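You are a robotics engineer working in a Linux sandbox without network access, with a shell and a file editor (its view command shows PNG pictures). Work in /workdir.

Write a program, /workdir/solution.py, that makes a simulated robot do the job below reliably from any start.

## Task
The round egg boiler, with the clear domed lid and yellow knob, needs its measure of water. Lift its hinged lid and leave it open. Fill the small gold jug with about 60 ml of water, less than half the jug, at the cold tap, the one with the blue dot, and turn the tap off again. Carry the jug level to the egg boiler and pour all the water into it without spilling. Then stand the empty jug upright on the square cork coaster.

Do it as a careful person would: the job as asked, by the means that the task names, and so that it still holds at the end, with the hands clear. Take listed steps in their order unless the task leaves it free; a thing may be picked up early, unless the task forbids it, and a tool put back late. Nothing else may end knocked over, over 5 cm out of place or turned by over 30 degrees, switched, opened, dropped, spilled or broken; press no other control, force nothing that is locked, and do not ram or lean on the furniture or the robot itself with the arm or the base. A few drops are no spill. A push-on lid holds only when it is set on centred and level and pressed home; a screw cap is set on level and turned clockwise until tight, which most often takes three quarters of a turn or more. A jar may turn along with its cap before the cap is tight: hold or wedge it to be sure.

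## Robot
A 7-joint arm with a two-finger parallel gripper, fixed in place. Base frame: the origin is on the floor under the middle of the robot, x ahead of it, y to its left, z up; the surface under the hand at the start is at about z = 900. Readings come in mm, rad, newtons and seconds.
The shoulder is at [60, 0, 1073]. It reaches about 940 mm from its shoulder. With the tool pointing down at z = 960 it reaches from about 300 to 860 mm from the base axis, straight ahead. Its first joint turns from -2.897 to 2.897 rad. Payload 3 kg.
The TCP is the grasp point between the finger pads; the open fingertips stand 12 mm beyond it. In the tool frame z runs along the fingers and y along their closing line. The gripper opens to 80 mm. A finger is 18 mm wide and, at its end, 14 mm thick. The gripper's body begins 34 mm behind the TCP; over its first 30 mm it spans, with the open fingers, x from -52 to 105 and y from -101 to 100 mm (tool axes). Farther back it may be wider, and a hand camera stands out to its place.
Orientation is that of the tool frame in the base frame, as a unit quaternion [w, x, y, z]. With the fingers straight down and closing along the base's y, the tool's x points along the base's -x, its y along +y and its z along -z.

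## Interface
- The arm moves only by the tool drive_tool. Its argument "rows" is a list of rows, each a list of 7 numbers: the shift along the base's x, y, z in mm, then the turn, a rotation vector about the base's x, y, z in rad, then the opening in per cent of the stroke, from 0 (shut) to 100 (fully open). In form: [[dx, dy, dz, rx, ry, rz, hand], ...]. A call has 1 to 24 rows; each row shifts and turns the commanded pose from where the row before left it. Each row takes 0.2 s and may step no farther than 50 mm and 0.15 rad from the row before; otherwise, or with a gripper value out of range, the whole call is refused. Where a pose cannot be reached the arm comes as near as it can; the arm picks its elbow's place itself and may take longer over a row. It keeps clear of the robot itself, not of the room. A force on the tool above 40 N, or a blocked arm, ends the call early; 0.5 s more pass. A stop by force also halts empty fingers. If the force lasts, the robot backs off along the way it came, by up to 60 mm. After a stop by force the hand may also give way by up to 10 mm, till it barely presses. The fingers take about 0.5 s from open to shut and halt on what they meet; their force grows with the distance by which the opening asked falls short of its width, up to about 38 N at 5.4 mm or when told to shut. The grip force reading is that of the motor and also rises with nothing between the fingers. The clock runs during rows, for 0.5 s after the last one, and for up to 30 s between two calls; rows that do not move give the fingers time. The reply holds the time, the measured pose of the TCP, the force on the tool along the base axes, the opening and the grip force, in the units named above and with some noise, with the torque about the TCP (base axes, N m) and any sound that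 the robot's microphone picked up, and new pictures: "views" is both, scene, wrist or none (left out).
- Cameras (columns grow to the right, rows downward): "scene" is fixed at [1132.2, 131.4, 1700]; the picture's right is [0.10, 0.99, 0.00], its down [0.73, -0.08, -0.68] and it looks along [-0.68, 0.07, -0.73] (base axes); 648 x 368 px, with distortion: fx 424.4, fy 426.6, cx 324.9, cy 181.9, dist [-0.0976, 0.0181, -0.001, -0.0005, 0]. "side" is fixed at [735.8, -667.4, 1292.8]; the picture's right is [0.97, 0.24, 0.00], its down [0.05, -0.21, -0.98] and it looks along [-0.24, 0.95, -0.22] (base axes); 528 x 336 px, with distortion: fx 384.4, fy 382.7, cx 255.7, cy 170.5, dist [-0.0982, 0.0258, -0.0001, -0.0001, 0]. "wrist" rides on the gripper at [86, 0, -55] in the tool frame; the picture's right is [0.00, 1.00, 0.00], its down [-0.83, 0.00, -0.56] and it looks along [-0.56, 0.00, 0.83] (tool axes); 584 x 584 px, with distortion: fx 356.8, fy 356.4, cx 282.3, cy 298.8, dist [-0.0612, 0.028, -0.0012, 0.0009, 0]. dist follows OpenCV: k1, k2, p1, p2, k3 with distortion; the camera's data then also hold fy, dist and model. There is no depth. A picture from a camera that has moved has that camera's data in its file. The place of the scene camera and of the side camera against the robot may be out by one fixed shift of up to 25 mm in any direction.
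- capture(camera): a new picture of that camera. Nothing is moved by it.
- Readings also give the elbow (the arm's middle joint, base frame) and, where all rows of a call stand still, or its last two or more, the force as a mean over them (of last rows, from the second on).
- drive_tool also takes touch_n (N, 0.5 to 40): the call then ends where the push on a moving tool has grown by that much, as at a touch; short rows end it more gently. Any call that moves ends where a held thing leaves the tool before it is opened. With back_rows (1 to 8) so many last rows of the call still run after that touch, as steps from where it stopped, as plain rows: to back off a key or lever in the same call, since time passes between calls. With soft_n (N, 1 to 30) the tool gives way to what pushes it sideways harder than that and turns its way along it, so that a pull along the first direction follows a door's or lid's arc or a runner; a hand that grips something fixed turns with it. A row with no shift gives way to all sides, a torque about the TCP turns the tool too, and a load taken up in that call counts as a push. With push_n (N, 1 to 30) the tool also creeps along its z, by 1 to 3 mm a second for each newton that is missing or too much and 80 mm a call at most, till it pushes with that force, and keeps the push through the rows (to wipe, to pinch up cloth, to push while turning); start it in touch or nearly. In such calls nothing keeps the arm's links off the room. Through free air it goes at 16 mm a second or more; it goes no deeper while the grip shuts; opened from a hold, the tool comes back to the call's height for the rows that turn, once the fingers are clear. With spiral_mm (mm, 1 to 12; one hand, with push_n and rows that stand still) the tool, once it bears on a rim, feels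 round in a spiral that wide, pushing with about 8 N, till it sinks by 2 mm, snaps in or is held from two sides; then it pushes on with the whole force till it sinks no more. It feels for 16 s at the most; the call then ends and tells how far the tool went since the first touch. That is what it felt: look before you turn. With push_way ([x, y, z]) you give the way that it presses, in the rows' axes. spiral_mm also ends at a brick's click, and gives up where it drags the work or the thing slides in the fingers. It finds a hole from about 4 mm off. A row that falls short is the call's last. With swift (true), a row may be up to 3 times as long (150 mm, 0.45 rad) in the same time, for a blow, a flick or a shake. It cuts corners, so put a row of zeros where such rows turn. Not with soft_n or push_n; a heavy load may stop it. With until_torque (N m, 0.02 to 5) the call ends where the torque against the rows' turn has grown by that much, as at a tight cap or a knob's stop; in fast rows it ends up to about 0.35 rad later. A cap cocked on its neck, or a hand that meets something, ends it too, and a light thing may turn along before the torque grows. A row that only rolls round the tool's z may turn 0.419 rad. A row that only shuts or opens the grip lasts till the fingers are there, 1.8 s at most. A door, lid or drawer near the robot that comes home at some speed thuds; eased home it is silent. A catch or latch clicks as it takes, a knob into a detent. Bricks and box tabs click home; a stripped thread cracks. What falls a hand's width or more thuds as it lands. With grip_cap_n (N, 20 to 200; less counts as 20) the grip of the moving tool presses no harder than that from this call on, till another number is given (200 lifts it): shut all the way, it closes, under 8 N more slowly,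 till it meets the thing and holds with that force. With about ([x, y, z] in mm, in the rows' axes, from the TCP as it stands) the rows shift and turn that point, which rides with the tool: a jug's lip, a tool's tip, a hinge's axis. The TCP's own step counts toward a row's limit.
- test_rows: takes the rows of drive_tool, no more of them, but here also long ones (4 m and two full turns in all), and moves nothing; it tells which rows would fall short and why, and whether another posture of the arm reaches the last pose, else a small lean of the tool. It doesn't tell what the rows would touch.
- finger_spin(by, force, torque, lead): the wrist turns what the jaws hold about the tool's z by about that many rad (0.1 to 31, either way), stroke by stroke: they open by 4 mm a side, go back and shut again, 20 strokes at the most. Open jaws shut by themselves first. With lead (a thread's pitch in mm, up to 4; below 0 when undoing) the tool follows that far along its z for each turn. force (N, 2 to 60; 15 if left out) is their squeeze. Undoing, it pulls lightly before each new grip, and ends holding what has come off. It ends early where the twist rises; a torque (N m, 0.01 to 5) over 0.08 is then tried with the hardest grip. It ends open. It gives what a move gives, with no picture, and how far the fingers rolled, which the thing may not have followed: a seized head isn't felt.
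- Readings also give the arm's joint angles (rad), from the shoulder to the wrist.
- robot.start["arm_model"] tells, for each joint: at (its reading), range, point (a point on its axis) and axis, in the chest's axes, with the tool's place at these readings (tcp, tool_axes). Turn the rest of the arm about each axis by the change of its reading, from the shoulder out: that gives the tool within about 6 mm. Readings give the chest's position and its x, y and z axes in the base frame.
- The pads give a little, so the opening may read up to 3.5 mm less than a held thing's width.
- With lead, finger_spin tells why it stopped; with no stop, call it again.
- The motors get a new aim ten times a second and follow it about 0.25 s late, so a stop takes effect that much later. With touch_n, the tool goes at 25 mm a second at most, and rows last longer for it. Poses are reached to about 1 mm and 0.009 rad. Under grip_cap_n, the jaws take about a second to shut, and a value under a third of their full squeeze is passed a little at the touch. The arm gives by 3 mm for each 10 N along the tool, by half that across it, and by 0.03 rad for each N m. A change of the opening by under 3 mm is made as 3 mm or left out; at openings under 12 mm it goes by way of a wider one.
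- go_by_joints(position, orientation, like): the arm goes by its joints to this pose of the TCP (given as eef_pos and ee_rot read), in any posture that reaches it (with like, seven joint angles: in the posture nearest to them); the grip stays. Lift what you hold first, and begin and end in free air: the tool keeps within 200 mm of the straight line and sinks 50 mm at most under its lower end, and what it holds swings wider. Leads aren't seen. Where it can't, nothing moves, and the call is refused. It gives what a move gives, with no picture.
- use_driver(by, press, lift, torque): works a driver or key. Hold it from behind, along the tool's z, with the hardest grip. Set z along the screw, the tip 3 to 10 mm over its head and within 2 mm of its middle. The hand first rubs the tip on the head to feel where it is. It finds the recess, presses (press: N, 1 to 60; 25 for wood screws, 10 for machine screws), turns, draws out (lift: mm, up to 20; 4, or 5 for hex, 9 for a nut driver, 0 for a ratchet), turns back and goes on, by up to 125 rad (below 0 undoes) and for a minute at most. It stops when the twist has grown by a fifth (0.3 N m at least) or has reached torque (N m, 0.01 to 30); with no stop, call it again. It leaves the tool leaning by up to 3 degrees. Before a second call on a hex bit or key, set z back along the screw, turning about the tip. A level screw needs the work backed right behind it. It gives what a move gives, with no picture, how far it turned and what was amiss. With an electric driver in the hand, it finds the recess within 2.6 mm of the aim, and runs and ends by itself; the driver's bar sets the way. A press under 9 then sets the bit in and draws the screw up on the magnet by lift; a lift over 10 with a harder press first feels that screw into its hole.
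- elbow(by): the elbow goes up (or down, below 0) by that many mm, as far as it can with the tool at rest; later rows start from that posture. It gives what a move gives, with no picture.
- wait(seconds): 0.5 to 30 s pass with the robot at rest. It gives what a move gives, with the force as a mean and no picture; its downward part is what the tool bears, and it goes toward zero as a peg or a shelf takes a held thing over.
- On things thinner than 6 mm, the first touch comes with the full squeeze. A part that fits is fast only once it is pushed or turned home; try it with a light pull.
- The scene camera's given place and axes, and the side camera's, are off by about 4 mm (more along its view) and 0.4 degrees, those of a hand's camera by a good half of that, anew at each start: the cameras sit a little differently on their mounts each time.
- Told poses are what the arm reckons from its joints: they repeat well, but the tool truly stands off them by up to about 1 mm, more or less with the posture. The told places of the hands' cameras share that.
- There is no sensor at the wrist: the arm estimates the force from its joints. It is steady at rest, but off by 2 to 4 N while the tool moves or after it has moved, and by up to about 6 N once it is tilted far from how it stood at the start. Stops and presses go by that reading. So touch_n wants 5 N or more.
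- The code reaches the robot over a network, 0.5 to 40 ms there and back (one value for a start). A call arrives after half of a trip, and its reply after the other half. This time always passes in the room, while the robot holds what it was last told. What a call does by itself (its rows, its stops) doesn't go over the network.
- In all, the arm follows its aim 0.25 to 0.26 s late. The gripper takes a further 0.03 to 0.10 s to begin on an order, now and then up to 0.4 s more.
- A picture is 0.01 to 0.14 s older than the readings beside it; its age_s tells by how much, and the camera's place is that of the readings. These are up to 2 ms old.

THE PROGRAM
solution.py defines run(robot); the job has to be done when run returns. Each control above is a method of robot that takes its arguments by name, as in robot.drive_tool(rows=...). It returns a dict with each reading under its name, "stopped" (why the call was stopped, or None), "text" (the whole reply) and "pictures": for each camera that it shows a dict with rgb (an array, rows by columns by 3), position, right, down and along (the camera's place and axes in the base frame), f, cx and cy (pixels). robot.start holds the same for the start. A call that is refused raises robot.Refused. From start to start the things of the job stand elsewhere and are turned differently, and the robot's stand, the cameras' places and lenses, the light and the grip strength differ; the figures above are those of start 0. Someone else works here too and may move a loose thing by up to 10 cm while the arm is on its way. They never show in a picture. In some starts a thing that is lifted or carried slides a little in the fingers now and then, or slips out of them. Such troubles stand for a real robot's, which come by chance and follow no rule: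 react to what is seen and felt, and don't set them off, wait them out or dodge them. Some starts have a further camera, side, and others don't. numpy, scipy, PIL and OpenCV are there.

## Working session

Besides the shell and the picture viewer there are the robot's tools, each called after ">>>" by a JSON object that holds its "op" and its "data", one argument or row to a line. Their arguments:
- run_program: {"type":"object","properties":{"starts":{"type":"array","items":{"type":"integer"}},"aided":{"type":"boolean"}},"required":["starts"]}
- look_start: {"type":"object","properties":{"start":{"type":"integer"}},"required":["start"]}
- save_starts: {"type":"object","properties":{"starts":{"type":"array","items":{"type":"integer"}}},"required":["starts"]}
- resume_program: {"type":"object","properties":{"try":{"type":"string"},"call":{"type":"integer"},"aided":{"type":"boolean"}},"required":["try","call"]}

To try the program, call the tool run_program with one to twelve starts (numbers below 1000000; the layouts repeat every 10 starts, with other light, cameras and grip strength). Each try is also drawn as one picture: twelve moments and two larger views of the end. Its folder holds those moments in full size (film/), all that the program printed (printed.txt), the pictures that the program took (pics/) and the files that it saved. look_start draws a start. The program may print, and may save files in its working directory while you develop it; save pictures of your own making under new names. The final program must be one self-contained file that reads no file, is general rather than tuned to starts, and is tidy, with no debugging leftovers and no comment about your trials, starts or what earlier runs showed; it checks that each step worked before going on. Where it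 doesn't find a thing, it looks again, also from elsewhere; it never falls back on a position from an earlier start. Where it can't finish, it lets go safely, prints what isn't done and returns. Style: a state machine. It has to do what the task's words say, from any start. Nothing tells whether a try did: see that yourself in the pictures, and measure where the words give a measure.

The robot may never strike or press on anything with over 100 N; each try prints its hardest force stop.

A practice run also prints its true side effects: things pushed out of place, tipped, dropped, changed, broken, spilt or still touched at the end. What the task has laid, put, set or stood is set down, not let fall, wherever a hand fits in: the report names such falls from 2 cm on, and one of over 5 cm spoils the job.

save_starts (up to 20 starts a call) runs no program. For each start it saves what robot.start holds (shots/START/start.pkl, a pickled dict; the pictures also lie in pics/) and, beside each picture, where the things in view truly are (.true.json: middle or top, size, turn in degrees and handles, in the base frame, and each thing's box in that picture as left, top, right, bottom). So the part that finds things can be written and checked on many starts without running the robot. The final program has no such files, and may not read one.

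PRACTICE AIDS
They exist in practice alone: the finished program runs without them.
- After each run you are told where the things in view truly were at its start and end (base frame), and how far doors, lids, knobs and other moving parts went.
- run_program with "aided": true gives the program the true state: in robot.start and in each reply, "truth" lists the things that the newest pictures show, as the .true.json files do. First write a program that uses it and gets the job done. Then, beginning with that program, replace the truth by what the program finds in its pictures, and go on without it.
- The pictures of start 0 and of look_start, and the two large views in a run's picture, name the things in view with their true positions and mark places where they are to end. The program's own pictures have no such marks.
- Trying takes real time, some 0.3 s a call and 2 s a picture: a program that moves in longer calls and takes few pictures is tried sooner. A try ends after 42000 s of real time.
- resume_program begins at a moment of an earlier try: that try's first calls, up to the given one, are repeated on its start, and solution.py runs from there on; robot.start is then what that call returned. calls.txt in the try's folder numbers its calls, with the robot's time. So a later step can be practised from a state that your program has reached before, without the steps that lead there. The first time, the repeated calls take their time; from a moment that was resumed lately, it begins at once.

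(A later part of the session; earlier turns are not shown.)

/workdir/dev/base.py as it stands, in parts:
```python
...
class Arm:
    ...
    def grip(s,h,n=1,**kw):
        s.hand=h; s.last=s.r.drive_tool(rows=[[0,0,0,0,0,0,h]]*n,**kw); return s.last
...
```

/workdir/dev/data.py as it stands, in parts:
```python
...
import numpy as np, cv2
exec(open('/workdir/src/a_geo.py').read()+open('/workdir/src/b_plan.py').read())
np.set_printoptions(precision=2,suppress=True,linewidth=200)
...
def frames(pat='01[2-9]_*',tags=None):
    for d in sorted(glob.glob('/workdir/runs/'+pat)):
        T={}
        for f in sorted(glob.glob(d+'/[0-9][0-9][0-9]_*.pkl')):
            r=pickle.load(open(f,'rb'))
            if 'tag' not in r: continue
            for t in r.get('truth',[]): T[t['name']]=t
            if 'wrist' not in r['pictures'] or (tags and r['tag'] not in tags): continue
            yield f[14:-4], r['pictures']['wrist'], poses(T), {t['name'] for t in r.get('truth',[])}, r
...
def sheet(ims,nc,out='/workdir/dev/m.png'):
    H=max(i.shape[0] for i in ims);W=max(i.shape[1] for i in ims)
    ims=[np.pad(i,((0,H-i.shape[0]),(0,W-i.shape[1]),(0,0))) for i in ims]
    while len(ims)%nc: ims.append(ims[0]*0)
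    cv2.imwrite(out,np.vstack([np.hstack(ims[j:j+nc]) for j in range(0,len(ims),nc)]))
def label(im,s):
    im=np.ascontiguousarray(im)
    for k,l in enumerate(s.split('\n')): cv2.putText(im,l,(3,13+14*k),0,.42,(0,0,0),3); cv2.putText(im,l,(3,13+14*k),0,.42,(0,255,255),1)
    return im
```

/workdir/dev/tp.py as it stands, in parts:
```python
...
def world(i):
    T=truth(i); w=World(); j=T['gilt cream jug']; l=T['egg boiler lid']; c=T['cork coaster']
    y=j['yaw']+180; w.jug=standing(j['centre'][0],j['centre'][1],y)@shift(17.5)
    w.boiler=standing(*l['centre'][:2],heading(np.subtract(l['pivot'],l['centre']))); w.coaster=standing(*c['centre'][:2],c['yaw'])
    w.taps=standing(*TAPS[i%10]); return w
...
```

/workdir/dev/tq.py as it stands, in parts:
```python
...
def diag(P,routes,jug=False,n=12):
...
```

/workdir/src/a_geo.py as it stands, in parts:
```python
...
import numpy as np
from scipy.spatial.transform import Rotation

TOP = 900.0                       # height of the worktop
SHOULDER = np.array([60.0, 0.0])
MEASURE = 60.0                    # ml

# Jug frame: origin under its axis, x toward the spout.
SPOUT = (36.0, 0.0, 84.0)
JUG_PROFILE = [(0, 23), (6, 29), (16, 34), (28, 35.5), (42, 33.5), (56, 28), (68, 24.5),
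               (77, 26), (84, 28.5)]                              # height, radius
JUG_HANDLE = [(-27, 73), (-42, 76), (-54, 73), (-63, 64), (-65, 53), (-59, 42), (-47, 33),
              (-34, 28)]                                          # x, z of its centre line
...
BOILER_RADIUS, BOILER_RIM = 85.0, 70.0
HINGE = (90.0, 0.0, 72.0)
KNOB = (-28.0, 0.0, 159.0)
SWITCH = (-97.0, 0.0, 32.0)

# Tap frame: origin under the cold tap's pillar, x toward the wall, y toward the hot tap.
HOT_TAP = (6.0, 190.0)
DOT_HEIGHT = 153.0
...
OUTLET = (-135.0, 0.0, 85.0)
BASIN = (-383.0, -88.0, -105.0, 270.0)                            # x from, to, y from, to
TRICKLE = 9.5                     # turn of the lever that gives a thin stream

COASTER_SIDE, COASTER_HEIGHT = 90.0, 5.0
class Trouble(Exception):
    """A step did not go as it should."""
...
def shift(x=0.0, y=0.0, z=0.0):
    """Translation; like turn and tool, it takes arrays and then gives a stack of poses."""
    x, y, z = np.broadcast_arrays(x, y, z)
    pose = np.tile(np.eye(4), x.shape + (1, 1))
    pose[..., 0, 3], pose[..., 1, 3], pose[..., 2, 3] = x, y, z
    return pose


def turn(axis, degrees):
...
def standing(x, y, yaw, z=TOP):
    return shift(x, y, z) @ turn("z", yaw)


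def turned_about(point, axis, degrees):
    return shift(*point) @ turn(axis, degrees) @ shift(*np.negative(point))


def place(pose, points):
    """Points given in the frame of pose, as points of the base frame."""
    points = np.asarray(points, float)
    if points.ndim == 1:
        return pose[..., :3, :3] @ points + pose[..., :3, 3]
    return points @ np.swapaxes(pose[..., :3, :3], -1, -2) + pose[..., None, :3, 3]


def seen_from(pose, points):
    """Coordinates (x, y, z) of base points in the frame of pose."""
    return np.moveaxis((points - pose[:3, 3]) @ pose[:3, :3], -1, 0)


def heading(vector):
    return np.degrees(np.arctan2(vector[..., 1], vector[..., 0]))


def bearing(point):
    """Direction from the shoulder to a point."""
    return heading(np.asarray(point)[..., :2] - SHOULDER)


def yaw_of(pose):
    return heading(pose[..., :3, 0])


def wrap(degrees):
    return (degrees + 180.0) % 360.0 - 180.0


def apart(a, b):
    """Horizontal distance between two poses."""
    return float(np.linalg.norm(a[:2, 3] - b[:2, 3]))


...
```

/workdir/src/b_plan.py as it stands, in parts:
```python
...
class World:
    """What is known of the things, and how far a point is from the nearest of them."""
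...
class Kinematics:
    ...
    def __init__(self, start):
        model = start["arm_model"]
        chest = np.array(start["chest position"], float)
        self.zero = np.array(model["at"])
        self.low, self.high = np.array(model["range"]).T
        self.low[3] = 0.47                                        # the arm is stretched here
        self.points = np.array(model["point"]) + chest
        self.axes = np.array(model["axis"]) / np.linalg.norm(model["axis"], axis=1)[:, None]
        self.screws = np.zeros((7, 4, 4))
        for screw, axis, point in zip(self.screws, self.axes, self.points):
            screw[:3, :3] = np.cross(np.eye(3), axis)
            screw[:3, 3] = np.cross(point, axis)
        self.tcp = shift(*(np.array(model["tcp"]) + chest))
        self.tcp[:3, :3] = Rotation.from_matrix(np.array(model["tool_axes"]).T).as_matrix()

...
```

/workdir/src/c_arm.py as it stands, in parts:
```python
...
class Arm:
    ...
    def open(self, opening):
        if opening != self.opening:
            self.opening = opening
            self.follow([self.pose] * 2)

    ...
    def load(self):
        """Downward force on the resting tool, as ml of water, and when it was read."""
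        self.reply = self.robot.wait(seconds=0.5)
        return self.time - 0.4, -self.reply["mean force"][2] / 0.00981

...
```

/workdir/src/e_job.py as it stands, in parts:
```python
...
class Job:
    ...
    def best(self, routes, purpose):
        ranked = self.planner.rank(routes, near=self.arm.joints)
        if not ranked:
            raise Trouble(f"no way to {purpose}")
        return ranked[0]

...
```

View /workdir/dev/m.png

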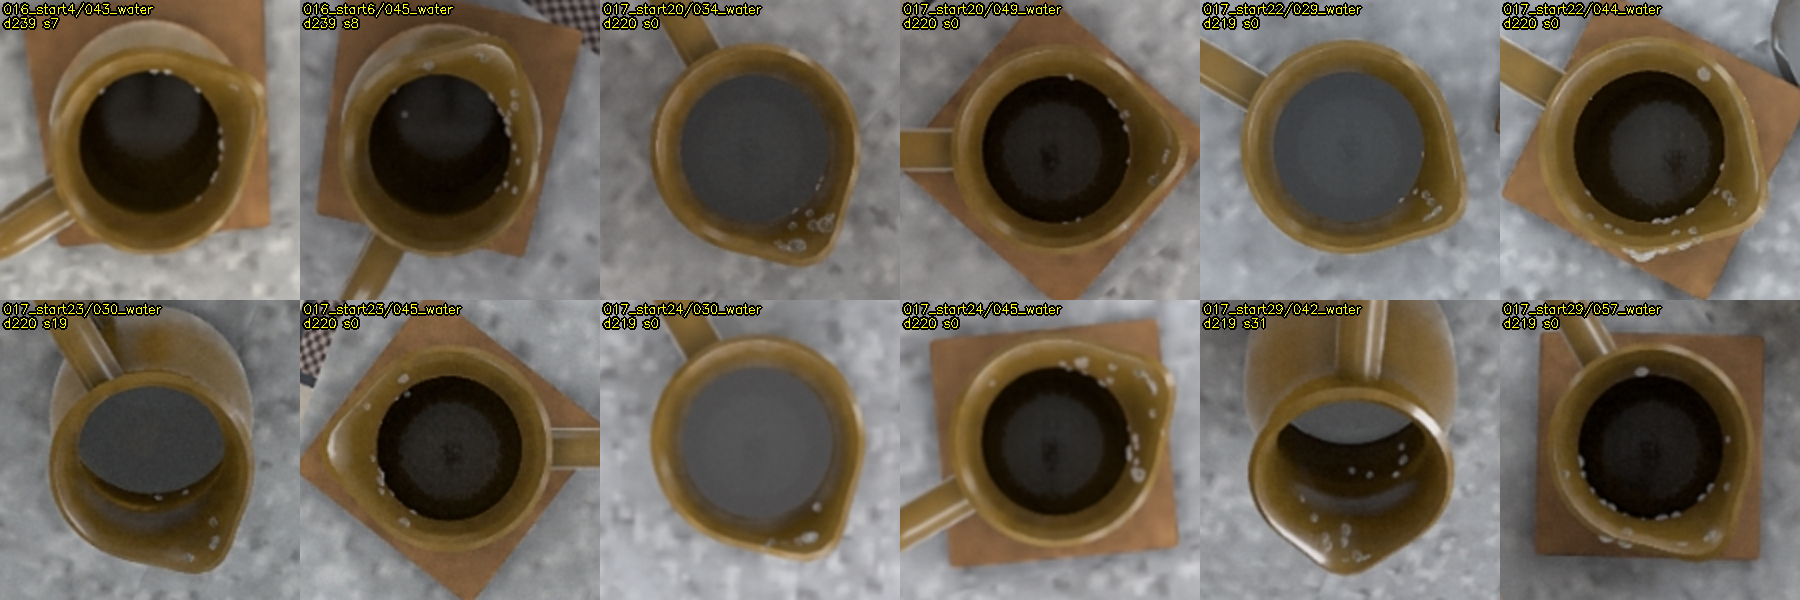

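View /workdir/dev/m2.png

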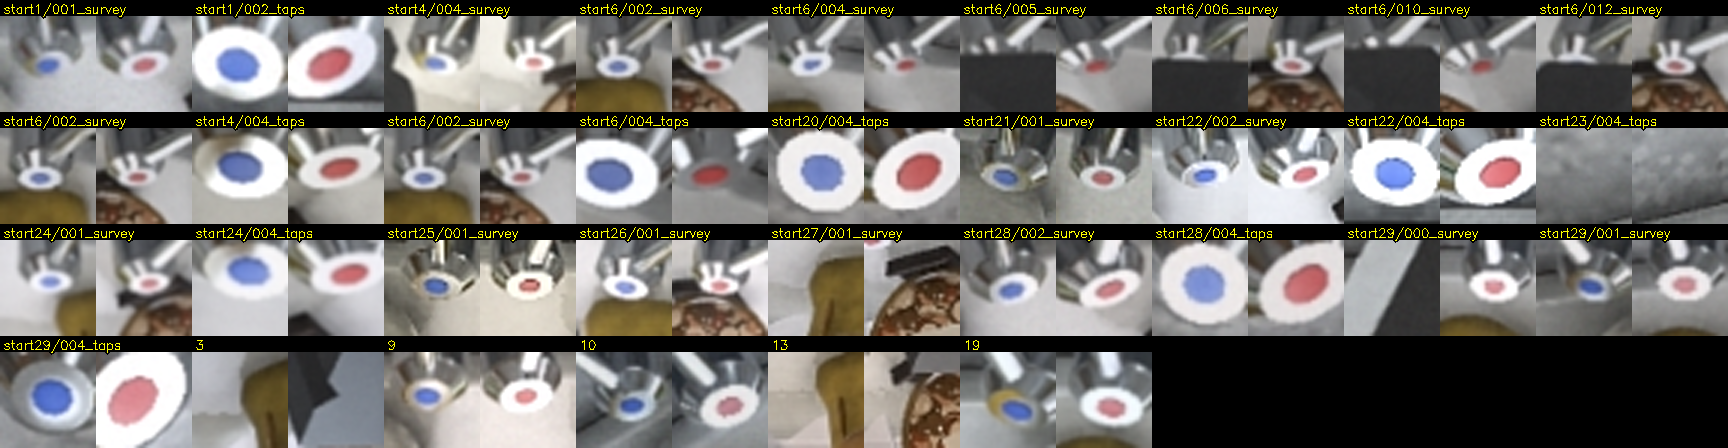

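```bash
cd /workdir; python3 - <<'E'
s=open('src/a_geo.py').read()
s=s.replace("from scipy.spatial.transform import Rotation\n","from scipy.optimize import minimize\nfrom scipy.spatial.transform import Rotation\nfrom scipy.stats import theilslopes\n")
s=s.replace('''SHOULDER = np.array([60.0, 0.0])
''','''SHOULDER = np.array([60.0, 0.0])
MAST, MAST_HEAD = (-172.0, 165.0), (-100.0, 195.0, 1535.0)        # on the robot's stand
''')
s=s.replace("SWITCH = (-97.0, 0.0, 32.0)\n","")
s=s.replace('''BASIN = (-383.0, -88.0, -105.0, 270.0)                            # x from, to, y from, to
''','''BASIN = (-383.0, -88.0, -105.0, 270.0)                            # x from, to, y from, to
FRONT_EDGE = -480.0               # x of the worktop's edge
''')
open('src/a_geo.py','w').write(s)
E
cat > src/d_eyes.py <<'E'
# ---------------------------------------------------------------------------- seeing

def ring(radius, height, x=0.0):
    angle = np.linspace(0, 2 * np.pi, 20, endpoint=False)
    return np.c_[x + radius * np.cos(angle), radius * np.sin(angle), np.full(len(angle), height)]


def box(xs, ys, zs):
    return np.array(list(product(xs, ys, zs)), float)


def ramp(values, low, high):
    return np.clip((values - low) / (high - low), 0, 1)


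class Shape:
    """Convex pieces, each the hull of its points."""

    def __init__(self, *pieces):
        self.points = np.vstack(pieces)
        self.cuts = np.cumsum([len(piece) for piece in pieces])[:-1]

    @classmethod
    def chain(cls, *sections):
        """Each series of sections is joined up, one section to the next."""
        return cls(*[np.vstack(pair) for series in sections for pair in zip(series, series[1:])])


BEAD = 5.8 * np.array([way / np.linalg.norm(way) for way in box(*[(-1, 0, 1)] * 3) if way.any()])
JUG = Shape.chain([ring(radius, height) for height, radius in JUG_PROFILE],
                  [BEAD + (x, 0, z) for x, z in JUG_HANDLE], [ring(26, 78), ring(4, SPOUT[2], SPOUT[0] - 3)])
JUG_MOUTH = Shape(ring(24, SPOUT[2]))
BOILER = Shape(np.vstack([ring(80, 5), ring(BOILER_RADIUS, 14), ring(BOILER_RADIUS, BOILER_RIM)]),
               box((-95, -70), (-36, 36), (11, 46)))
BOILER_MOUTH = Shape(ring(77, BOILER_RIM))
SWITCH = Shape(box((-103, -96), (-9, 9), (22, 38)))
DOME = Shape(np.vstack([ring(86, 72), ring(81, 100), ring(61, 125), ring(30, 140)]))
LID_KNOB = Shape.chain([ring(6, 141, KNOB[0]), ring(6, 150, KNOB[0]), ring(12.5, 153, KNOB[0]),
                        ring(11.5, 164, KNOB[0])])
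COASTER = Shape(box(*[(-COASTER_SIDE / 2, COASTER_SIDE / 2)] * 2, (1, COASTER_HEIGHT)))
FINGER = Shape.chain([box((-10, 10), (-1, 16), [13]), box((-11, 11), (-1, 18), [-12]),
                      box((-14, 14), (6, 45), [-34])])
PALM = Shape(box((-52, 33), (-100, 100), [-33]))

# A thing as seen: its pose, how well the picture agrees (0 to 1), how much of it is in view.
Sighting = namedtuple("Sighting", "pose match share")


class View:
    """One wrist picture: where points fall in it, and how much of each sought colour it shows."""

    def __init__(self, picture):
        self.pose = shift(*picture["position"])
        axes = np.transpose([picture[axis] for axis in ("right", "down", "along")])
        self.pose[:3, :3] = Rotation.from_matrix(axes).as_matrix()
        self.lens = np.array([[picture["f"], 0, picture["cx"]], [0, picture["fy"], picture["cy"]], [0, 0, 1.0]])
        self.distortion = np.array(picture["dist"], float)
        rgb = cv2.GaussianBlur(picture["rgb"].astype(np.float32), (0, 0), 0.7)
        hue, colourful, value = cv2.split(cv2.cvtColor(self._balanced(rgb), cv2.COLOR_RGB2HSV))
        self.grey = rgb.mean(2)
        self.light = value / np.median(value)
        self.free = np.ones(hue.shape, bool)                      # not covered by the hand or its load
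        red = np.abs(wrap(hue))
        self.colours = {
            "gold": ramp(colourful, 0.15, 0.31) * ramp(hue, 30.5, 33.5) * ramp(hue, 47, 43),
            "cork": ramp(colourful, 0.22, 0.36) * ramp(hue, 20, 24) * ramp(hue, 34.5, 32),
            "cream": (ramp(colourful, 0.07, 0.16) * ramp(colourful, 0.5, 0.4)
                      * ramp(hue, 41, 46) * ramp(hue, 74, 64) * ramp(self.light, 0.35, 0.5)),
            "orange": ramp(colourful, 0.35, 0.55) * ramp(red, 26, 22),
            "blue": ramp(colourful, 0.14, 0.26) * ramp(np.abs(hue - 228), 22, 14) * ramp(self.light, 0.45, 0.6),
            "red": ramp(colourful, 0.14, 0.26) * ramp(red, 16, 10) * ramp(self.light, 0.45, 0.6)}

    @staticmethod
    def _balanced(rgb):
        """The picture without its colour cast: the commonest nearly grey tint is made grey."""
        sample = rgb[::4, ::4].reshape(-1, 3)
        sample = np.maximum(sample[(sample.min(1) > 50) & (sample.max(1) < 245)], 1)
        tints, cast = np.log(sample / sample[:, 1:2]), np.zeros(3)
        for width in (0.12, 0.08, 0.05, 0.05):
            weights = np.exp(-((tints - cast) ** 2).sum(1) / (2 * width ** 2))
            cast = weights @ tints / max(weights.sum(), 1e-9)
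        return rgb * np.exp(-cast).astype(np.float32)

    def pixels(self, points):
        x, y, depth = seen_from(self.pose, points)
        x, y = x / np.maximum(depth, 3), y / np.maximum(depth, 3)
        k1, k2, p1, p2, k3 = self.distortion
        square = np.minimum(x * x + y * y, 2.5)
        gain = 1 + square * (k1 + square * (k2 + square * k3) + 0) + 2 * (p1 * y + p2 * x)
        flat = np.stack([x * gain + p2 * square, y * gain + p1 * square], -1)
        return np.clip(flat * np.diag(self.lens)[:2] + self.lens[:2, 2], -4000, 4000)

    def draw(self, *layers):
        """Mask of layers (shape, pose, 1 to add it or 0 to take it away)."""
        mask = np.zeros(self.free.shape, np.uint8)
        for shape, pose, value in layers:
            corners = np.int32(np.round(16 * self.pixels(place(pose, shape.points))))
            for piece in np.split(corners, shape.cuts):
                cv2.fillConvexPoly(mask, cv2.convexHull(piece), value, shift=4)
        return mask

    def cover(self, *layers):
        self.free &= cv2.dilate(self.draw(*layers), np.ones((5, 5), np.uint8)) == 0

    def share_in_view(self, points):
        columns, rows = np.int32(self.pixels(points)).T + 1
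        free = np.pad(self.free, 1)
        return free[np.clip(rows, 0, free.shape[0] - 1), np.clip(columns, 0, free.shape[1] - 1)].mean()

    def patches(self, colour, height):
        """Patches of a colour, largest first, as (point, area in mm²) if they lie at that height."""
        mask = np.uint8((self.colours[colour] > 0.5) & self.free)
        _, _, stats, centres = cv2.connectedComponentsWithStats(mask)
        found = []
        for i in 1 + np.argsort(-stats[1:, cv2.CC_STAT_AREA])[:40]:
            flat = cv2.undistortPoints(centres[i].reshape(1, 1, 2), self.lens, self.distortion).ravel()
            ray = self.pose[:3, :3] @ np.r_[flat, 1]
            depth = (TOP + height - self.pose[2, 3]) / min(ray[2], -1e-3)
            point = self.pose[:3, 3] + depth * ray
            if 250 < np.linalg.norm(point[:2] - SHOULDER) < 1100:
                area = stats[i, cv2.CC_STAT_AREA] * (depth / self.lens[0, 0]) ** 2 / np.linalg.norm(ray)
                found.append((point, area))
        return found

    def scorer(self, *colours):
        """A function of one mask for each colour: how far they lie on those colours and off the rest."""
        votes = [(2 * self.colours[colour] - 1) * self.free.astype(np.float32) for colour in colours]
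        return lambda *masks: sum(cv2.mean(vote, mask)[0] * cv2.countNonZero(mask)
                                  for vote, mask in zip(votes, masks))

    def match(self, colour, mask, whole):
        """The colour's share within the mask, less its share in a band round the whole thing."""
        band = cv2.dilate(whole, np.ones((15, 15), np.uint8)) - cv2.dilate(whole, np.ones((5, 5), np.uint8))
        inside, outside = (cv2.mean(self.colours[colour], part * self.free)[0] for part in (mask, band))
        return inside - outside


def climb(score, start, steps):
    """The figures near start that score best."""
    for scale in (1.0, 0.3):
        simplex = np.vstack([start, start + scale * np.diag(steps)])
        options = {"initial_simplex": simplex, "xatol": 0.4, "fatol": np.inf, "maxfev": 120}
        start = minimize(lambda figures: -score(figures), start, method="Nelder-Mead", options=options).x
    return start


class Eyes:
    """Finds the things by fitting their outlines to the colours in wrist pictures."""

    Look = namedtuple("Look", "colour shape height areas yaws")
    LOOKS = {"jug": Look("gold", JUG, 45, (1500, 11000), range(0, 360, 15)),
             "boiler": Look("cream", BOILER, 45, (1200, 20000), range(0, 360, 10)),
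             "coaster": Look("cork", COASTER, 5, (1200, 11000), range(0, 90, 10))}
    GOOD = 0.6                    # least match of a thing that counts as seen

    def __init__(self, arm, world):
        self.arm, self.world = arm, world
        self.mount = np.linalg.inv(arm.pose) @ View(arm.reply["pictures"]["wrist"]).pose

    def view(self):
        view = View(self.arm.picture())
        hand, gap = view.pose @ np.linalg.inv(self.mount), shift(y=self.arm.width / 2)
        view.cover((PALM, hand, 1), (FINGER, hand @ gap, 1), (FINGER, hand @ turn("z", 180) @ gap, 1))
        return view

    # ---- things on the worktop

    def search(self, view, name, level=TOP):
        """The thing's pose if it is anywhere in the view, standing at that level."""
        if name == "taps":
            return self._taps(view)
        look, score = self.LOOKS[name], self._scorer(view, name)
        sightings = []
        for point, area in view.patches(look.colour, look.height):
            if look.areas[0] < area < look.areas[1] and len(sightings) < 4:
                spots = box(*[(-60, -30, 0, 30, 60) if name == "boiler" else (-15, 0, 15)] * 2, [0]) + point
                x, y, _ = max(spots, key=lambda spot: score(standing(*spot[:2], 0, level)))
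                x, y = climb(lambda spot: score(standing(*spot, 0, level)), np.array([x, y]), (12, 12))
                yaw = max(look.yaws, key=lambda yaw: score(standing(x, y, yaw, level)))
                sightings.append(self.refine(view, name, standing(x, y, yaw, level)))
        good = [seen for seen in sightings if seen.match > self.GOOD and seen.share > 0.75]
        return max(good, key=lambda seen: seen.match).pose if good else None

    def refine(self, view, name, pose):
        score, level = self._scorer(view, name), pose[2, 3]
        figures = climb(lambda figures: score(standing(*figures, level)),
                        np.r_[pose[:2, 3], yaw_of(pose)], (6, 6, 8))
        return self._sighting(view, name, standing(*figures, level))

    def unmoved(self, view, name):
        """Whether the thing is where it is thought to be, as far as the view tells."""
        known = getattr(self.world, name)
        if view.share_in_view(place(known, self.LOOKS[name].shape.points)) < 0.25:
            return True
        seen = self.refine(view, name, known)
        return (seen.match > 0.7 * self.GOOD and apart(seen.pose, known) < 10
                and abs(wrap(yaw_of(seen.pose) - yaw_of(known))) < 14)

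    def lid_angle(self, view):
        """The angle that best explains the knob and the part of the rim that the lid leaves bare."""
        score = view.scorer("cream")
        return max(np.arange(0.0, 96.0), key=lambda lid: score(self._boiler(view, self.world.boiler, lid))
                   - 0.3 * abs(lid - self.world.lid))

    def _taps(self, view):
        dots = [[point for point, area in view.patches(colour, DOT_HEIGHT) if 12 < area < 220]
                for colour in ("blue", "red")]
        pairs = []
        for blue, red in product(*dots):
            miss = abs(np.linalg.norm(red - blue) - np.hypot(*HOT_TAP))
            yaw = heading(red - blue) - heading(np.array(HOT_TAP))
            if miss < 12 and abs(wrap(yaw - bearing(blue))) < 70:
                pairs.append((miss, standing(*blue[:2], yaw)))
        return min(pairs, key=lambda pair: pair[0])[1] if pairs else None

    def _boiler(self, view, pose, lid):
        hinged = pose @ turned_about(HINGE, "y", lid)
        lid_layers = [(DOME, hinged, 0), (LID_KNOB, hinged, 1)]
        x, _, z = seen_from(hinged, view.pose[:3, 3]) - KNOB
        knob_in_front = z - 0.25 * x > -15
        return view.draw((BOILER, pose, 1), (BOILER_MOUTH, pose, 0), (SWITCH, pose, 0),
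                         *lid_layers[::1 if knob_in_front else -1])

    def _outline(self, view, name, pose):
        if name == "boiler":
            return self._boiler(view, pose, self.world.lid)
        if name == "jug":
            return view.draw((JUG, pose, 1), (JUG_MOUTH, pose, 0))
        return view.draw((COASTER, pose, 1))

    def _scorer(self, view, name):
        if name == "boiler":
            score = view.scorer("cream", "orange")
            return lambda pose: score(self._outline(view, name, pose), view.draw((SWITCH, pose, 1)))
        score = view.scorer(self.LOOKS[name].colour)
        return lambda pose: score(self._outline(view, name, pose))

    def _sighting(self, view, name, pose):
        look = self.LOOKS[name]
        match = view.match(look.colour, self._outline(view, name, pose), view.draw((look.shape, pose, 1)))
        return Sighting(pose, match, view.share_in_view(place(pose, look.shape.points)))

    # ---- the jug in the hand, and water

    def held_jug(self, view, grip):
        """The grip as it is now: the jug may have turned and shifted between the pads."""
        hand, score = view.pose @ np.linalg.inv(self.mount), self._scorer(view, "jug")

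        def pose(figures):
            return hand @ shift(figures[1], 0, figures[2]) @ turn("y", figures[0]) @ np.linalg.inv(grip.pose)

        pitch = max(range(-24, 25, 3), key=lambda pitch: score(pose((pitch, 0, 0))))
        figures = climb(lambda figures: score(pose(figures)) - 15 * (figures[1:] ** 2).sum(),
                        np.array([pitch, 0.0, 0.0]), (3, 3, 3))
        if self._sighting(view, "jug", pose(figures)).match < 0.7 * self.GOOD:
            raise Trouble("the jug does not sit properly in the hand")
        return grip._replace(pose=np.linalg.inv(pose(figures)) @ hand)

    def water_in_jug(self, view):
        """Water shows light through the neck, a bare bottom dark; None if the view is too flat."""
        neck = view.draw((Shape(ring(19, 68)), self.world.jug, 1))
        for height, radius in ((4, 20), (12, 26), (20, 29)):
            sight = (neck & view.draw((Shape(ring(radius, height)), self.world.jug, 1))) > 0
            if sight.sum() > 0.12 * neck.sum():
                return bool(np.median(view.light[sight]) > 0.38)
        return None

    def stream(self):
        """Whether water runs: between two pictures the line under the outlet flickers."""
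        self.arm.load()
        first = self.view()
        self.arm.load()
        change = np.abs(self.view().grey - first.grey)
        line = first.pixels(place(self.world.taps, [(OUTLET[0], 0, z) for z in range(70, -90, -1)]))
        along = (line[-1] - line[0]) / np.linalg.norm(line[-1] - line[0])
        strip = line[:, None] + np.arange(-30, 31)[:, None] * [-along[1], along[0]]
        flicker = cv2.remap(change, np.float32(strip), None, cv2.INTER_LINEAR).mean(0)
        self.flicker = flicker
        return flicker[18:43].max() > 2 * np.median(flicker) + 0.5


E
cat > dev/tv.py <<'E'
exec(open('/workdir/dev/data.py').read()+open('/workdir/src/d_eyes.py').read())
import itertools,time
class FakeArm:
    def __init__(s,p,width): s.p=p; s.width=width
    def picture(s): return s.p
MOUNTS={}
def mount(n):
    k=n.split('/')[0]
    if k not in MOUNTS:
        if k.startswith('shot'): p=pickle.load(open(f'/workdir/shots/{k[4:]}/start.pkl','rb'))['pictures']['wrist']
        else: p=json.load(open(f'/workdir/runs/{k}/pics/000_wrist.json'))
        R=Rotation.from_matrix(np.transpose([p[a] for a in ('right','down','along')])).as_matrix()
        m=shift(86,0,-55); m[:3,:3]=np.diag([-1,1,-1])@R; MOUNTS[k]=m
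    return MOUNTS[k]
def eyes(n,p,w,width=80):
    e=Eyes.__new__(Eyes); e.arm=FakeArm(p,width); e.world=World(); e.mount=mount(n)
    for k in ('jug','boiler','coaster','taps','lid'):
        if k in w: setattr(e.world,k,w[k])
    return e,e.view()
def show(v,p,mask=None,col=None):
    im=p['rgb'][...,::-1].copy()
    if col: im=np.uint8(im*.35+v.colours[col][...,None]*np.array([160,160,0]))
    im[~v.free]=im[~v.free]//2+np.array([60,0,60],np.uint8)
    if mask is not None: cv2.drawContours(im,cv2.findContours(mask,cv2.RETR_LIST,cv2.CHAIN_APPROX_NONE)[0],-1,(0,0,255),1)
    return im
def err(a,b,sym=360): return np.r_[(np.linalg.inv(b)@a)[:2,3],(yaw_of(a)-yaw_of(b)+sym/2)%sym-sym/2]
E
cat > dev/tv1.py <<'E'
exec(open('/workdir/dev/tv.py').read())
want={'016_start4/002_survey':('gold',80),'017_start29/026_near_jug':('gold',40),'016_start4/020_lifted':('gold',11.5),'017_start29/035_carried':('gold',11.5),'016_start4/005_boiler':('cream',80),'016_start4/009_near_boiler':('cream',48),'016_start4/010_lid':('cream',80),'016_start4/043_water':('gold',80),'016_start6/045_water':('cork',80),'017_start23/001_survey':('gold',80),'017_start23/003_survey':('cork',80),'017_start29/001_survey':('cream',80)}
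ims=[]
for n,p,w,seen,r in frames():
    if n in want:
        e,v=eyes(n,p,w,want[n][1]); ims.append(label(cv2.resize(show(v,p,None,want[n][0]),(480,480)),n+' '+want[n][0]))
sheet(ims,4)
E
python3 dev/tv1.py
```

```text
(no output)
```

View /workdir/dev/m.png

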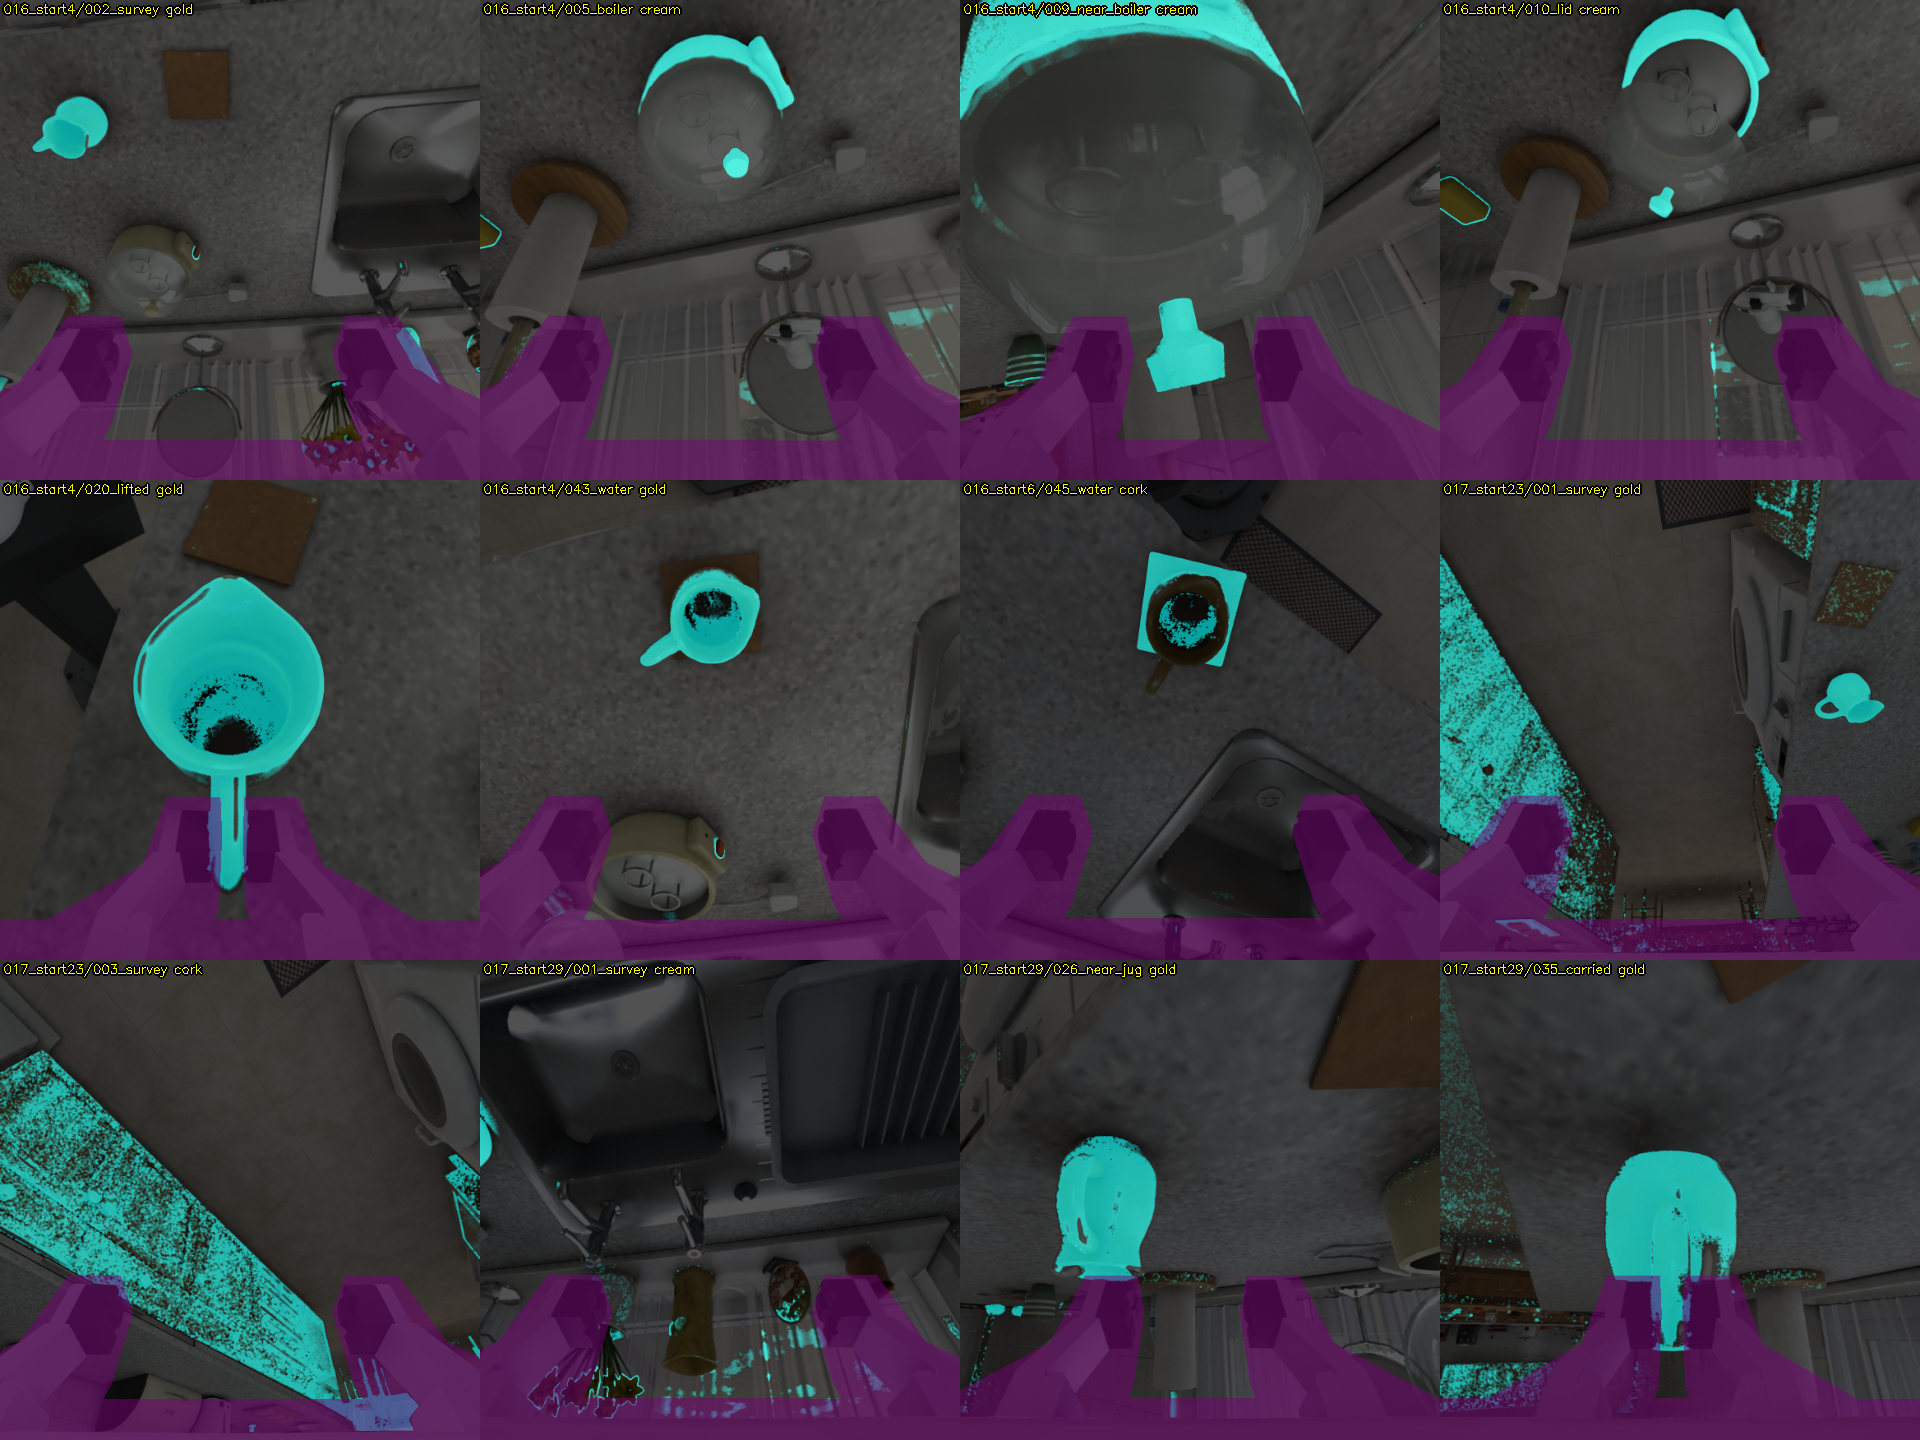

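```bash
cd /workdir; ls; ls src dev runs; cat build.sh; wc -l src/*; cat src/a_geo.py
```

```text
build.sh
dev
pics
runs
shots
solution.py
src
start0
dev:
base.py
col.py
data.py
e1.py
e10.py
e11.py
e2.py
e3.py
e4.py
e5.py
e6.py
e7.py
e8.py
e9.py
ex.py
geo.py
kin.py
lay.py
m.png
m2.png
m3.png
m_scene.png
m_side.png
m_wrist.png
mast.py
mg.py
mont.py
ov.py
pk.py
t1.py
t2.py
t3.py
t4.py
t5.py
tl.py
tm.py
tp.py
tq.py
tq2.py
tq3.py
tr.py
tv.py
tv1.py
tw.py

runs:
002_start9
003_start4
004_start6
005_start1
006_start14
006_start4
007_start1
008_start11
009_start11
010_start1
011_start11
012_start1
013_start1
014_start4
014_start6
015_start4
015_start6
016_start4
016_start6
017_start20
017_start21
017_start22
017_start23
017_start24
017_start25
017_start26
017_start27
017_start28
017_start29
018_start29
019_start27

src:
a_geo.py
b_plan.py
c_arm.py
d_eyes.py
d_eyes_truth.py
e_job.py
z_dbg.py
#!/bin/bash
cd /workdir
case $1 in
 truth) cat src/a_geo.py src/b_plan.py src/c_arm.py src/d_eyes_truth.py src/e_job.py src/z_dbg.py > solution.py;;
 dev) cat src/a_geo.py src/b_plan.py src/c_arm.py src/d_eyes.py src/e_job.py src/z_dbg.py > solution.py;;
 final) cat src/a_geo.py src/b_plan.py src/c_arm.py src/d_eyes.py src/e_job.py > solution.py;;
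esac
  132 src/a_geo.py
  365 src/b_plan.py
  105 src/c_arm.py
  281 src/d_eyes.py
   56 src/d_eyes_truth.py
  250 src/e_job.py
   37 src/z_dbg.py
 1226 total
"""Give the egg boiler its measure of water.

A state machine (class Job) runs the steps.  Things are found with the wrist camera,
motions are chosen by simulating the arm among the known obstacles, and the water is
weighed with the arm's force reading.  Lengths are mm, angles degrees unless noted.
Poses are 4 x 4 matrices in the base frame.
"""
from collections import Counter, namedtuple
from itertools import compress, product

import cv2
import numpy as np
from scipy.optimize import minimize
from scipy.spatial.transform import Rotation
from scipy.stats import theilslopes

TOP = 900.0                       # height of the worktop
SHOULDER = np.array([60.0, 0.0])
MAST, MAST_HEAD = (-172.0, 165.0), (-100.0, 195.0, 1535.0)        # on the robot's stand
MEASURE = 60.0                    # ml

# Jug frame: origin under its axis, x toward the spout.
SPOUT = (36.0, 0.0, 84.0)
JUG_PROFILE = [(0, 23), (6, 29), (16, 34), (28, 35.5), (42, 33.5), (56, 28), (68, 24.5),
               (77, 26), (84, 28.5)]                              # height, radius
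JUG_HANDLE = [(-27, 73), (-42, 76), (-54, 73), (-63, 64), (-65, 53), (-59, 42), (-47, 33),
              (-34, 28)]                                          # x, z of its centre line

# Boiler frame: origin under its centre, x toward the hinge.
BOILER_RADIUS, BOILER_RIM = 85.0, 70.0
HINGE = (90.0, 0.0, 72.0)
KNOB = (-28.0, 0.0, 159.0)

# Tap frame: origin under the cold tap's pillar, x toward the wall, y toward the hot tap.
HOT_TAP = (6.0, 190.0)
DOT_HEIGHT = 153.0
LEVER = (-75.0, 0.0, 149.0)
OUTLET = (-135.0, 0.0, 85.0)
BASIN = (-383.0, -88.0, -105.0, 270.0)                            # x from, to, y from, to
FRONT_EDGE = -480.0               # x of the worktop's edge
TRICKLE = 9.5                     # turn of the lever that gives a thin stream

COASTER_SIDE, COASTER_HEIGHT = 90.0, 5.0


class Trouble(Exception):
    """A step did not go as it should."""


# ---------------------------------------------------------------------------- geometry

def shift(x=0.0, y=0.0, z=0.0):
    """Translation; like turn and tool, it takes arrays and then gives a stack of poses."""
    x, y, z = np.broadcast_arrays(x, y, z)
    pose = np.tile(np.eye(4), x.shape + (1, 1))
    pose[..., 0, 3], pose[..., 1, 3], pose[..., 2, 3] = x, y, z
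    return pose


def turn(axis, degrees):
    angle = np.radians(degrees)
    i, j = {"x": (1, 2), "y": (2, 0), "z": (0, 1)}[axis]
    pose = np.tile(np.eye(4), np.shape(angle) + (1, 1))
    pose[..., i, i] = pose[..., j, j] = np.cos(angle)
    pose[..., j, i], pose[..., i, j] = np.sin(angle), -np.sin(angle)
    return pose


def tool(tilt, roll=0.0):
    """The tool pointing down, tilted toward x; unrolled, its camera is on the near side."""
    return turn("y", 180.0 - np.asarray(tilt)) @ turn("z", roll)


def standing(x, y, yaw, z=TOP):
    return shift(x, y, z) @ turn("z", yaw)


def turned_about(point, axis, degrees):
    return shift(*point) @ turn(axis, degrees) @ shift(*np.negative(point))


def place(pose, points):
    """Points given in the frame of pose, as points of the base frame."""
    points = np.asarray(points, float)
    if points.ndim == 1:
        return pose[..., :3, :3] @ points + pose[..., :3, 3]
    return points @ np.swapaxes(pose[..., :3, :3], -1, -2) + pose[..., None, :3, 3]


def seen_from(pose, points):
    """Coordinates (x, y, z) of base points in the frame of pose."""
    return np.moveaxis((points - pose[:3, 3]) @ pose[:3, :3], -1, 0)


def heading(vector):
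    return np.degrees(np.arctan2(vector[..., 1], vector[..., 0]))


def bearing(point):
    """Direction from the shoulder to a point."""
    return heading(np.asarray(point)[..., :2] - SHOULDER)


def yaw_of(pose):
    return heading(pose[..., :3, 0])


def wrap(degrees):
    return (degrees + 180.0) % 360.0 - 180.0


def apart(a, b):
    """Horizontal distance between two poses."""
    return float(np.linalg.norm(a[:2, 3] - b[:2, 3]))


def twist(start, end):
    """Rotation vector (rad, base axes) that turns one pose into the other."""
    change = end[..., :3, :3] @ np.swapaxes(start[..., :3, :3], -1, -2)
    return Rotation.from_matrix(change).as_rotvec()


def to_corner(a, b):
    """Signed distance to the region in which both a and b are negative."""
    return np.hypot(np.maximum(a, 0), np.maximum(b, 0)) + np.minimum(np.maximum(a, b), 0)


def to_segment(points, a, b):
    along = np.clip((points - a) @ (b - a) / ((b - a) @ (b - a)), 0, 1)
    return np.linalg.norm(points - a - along[..., None] * (b - a), axis=-1)
```

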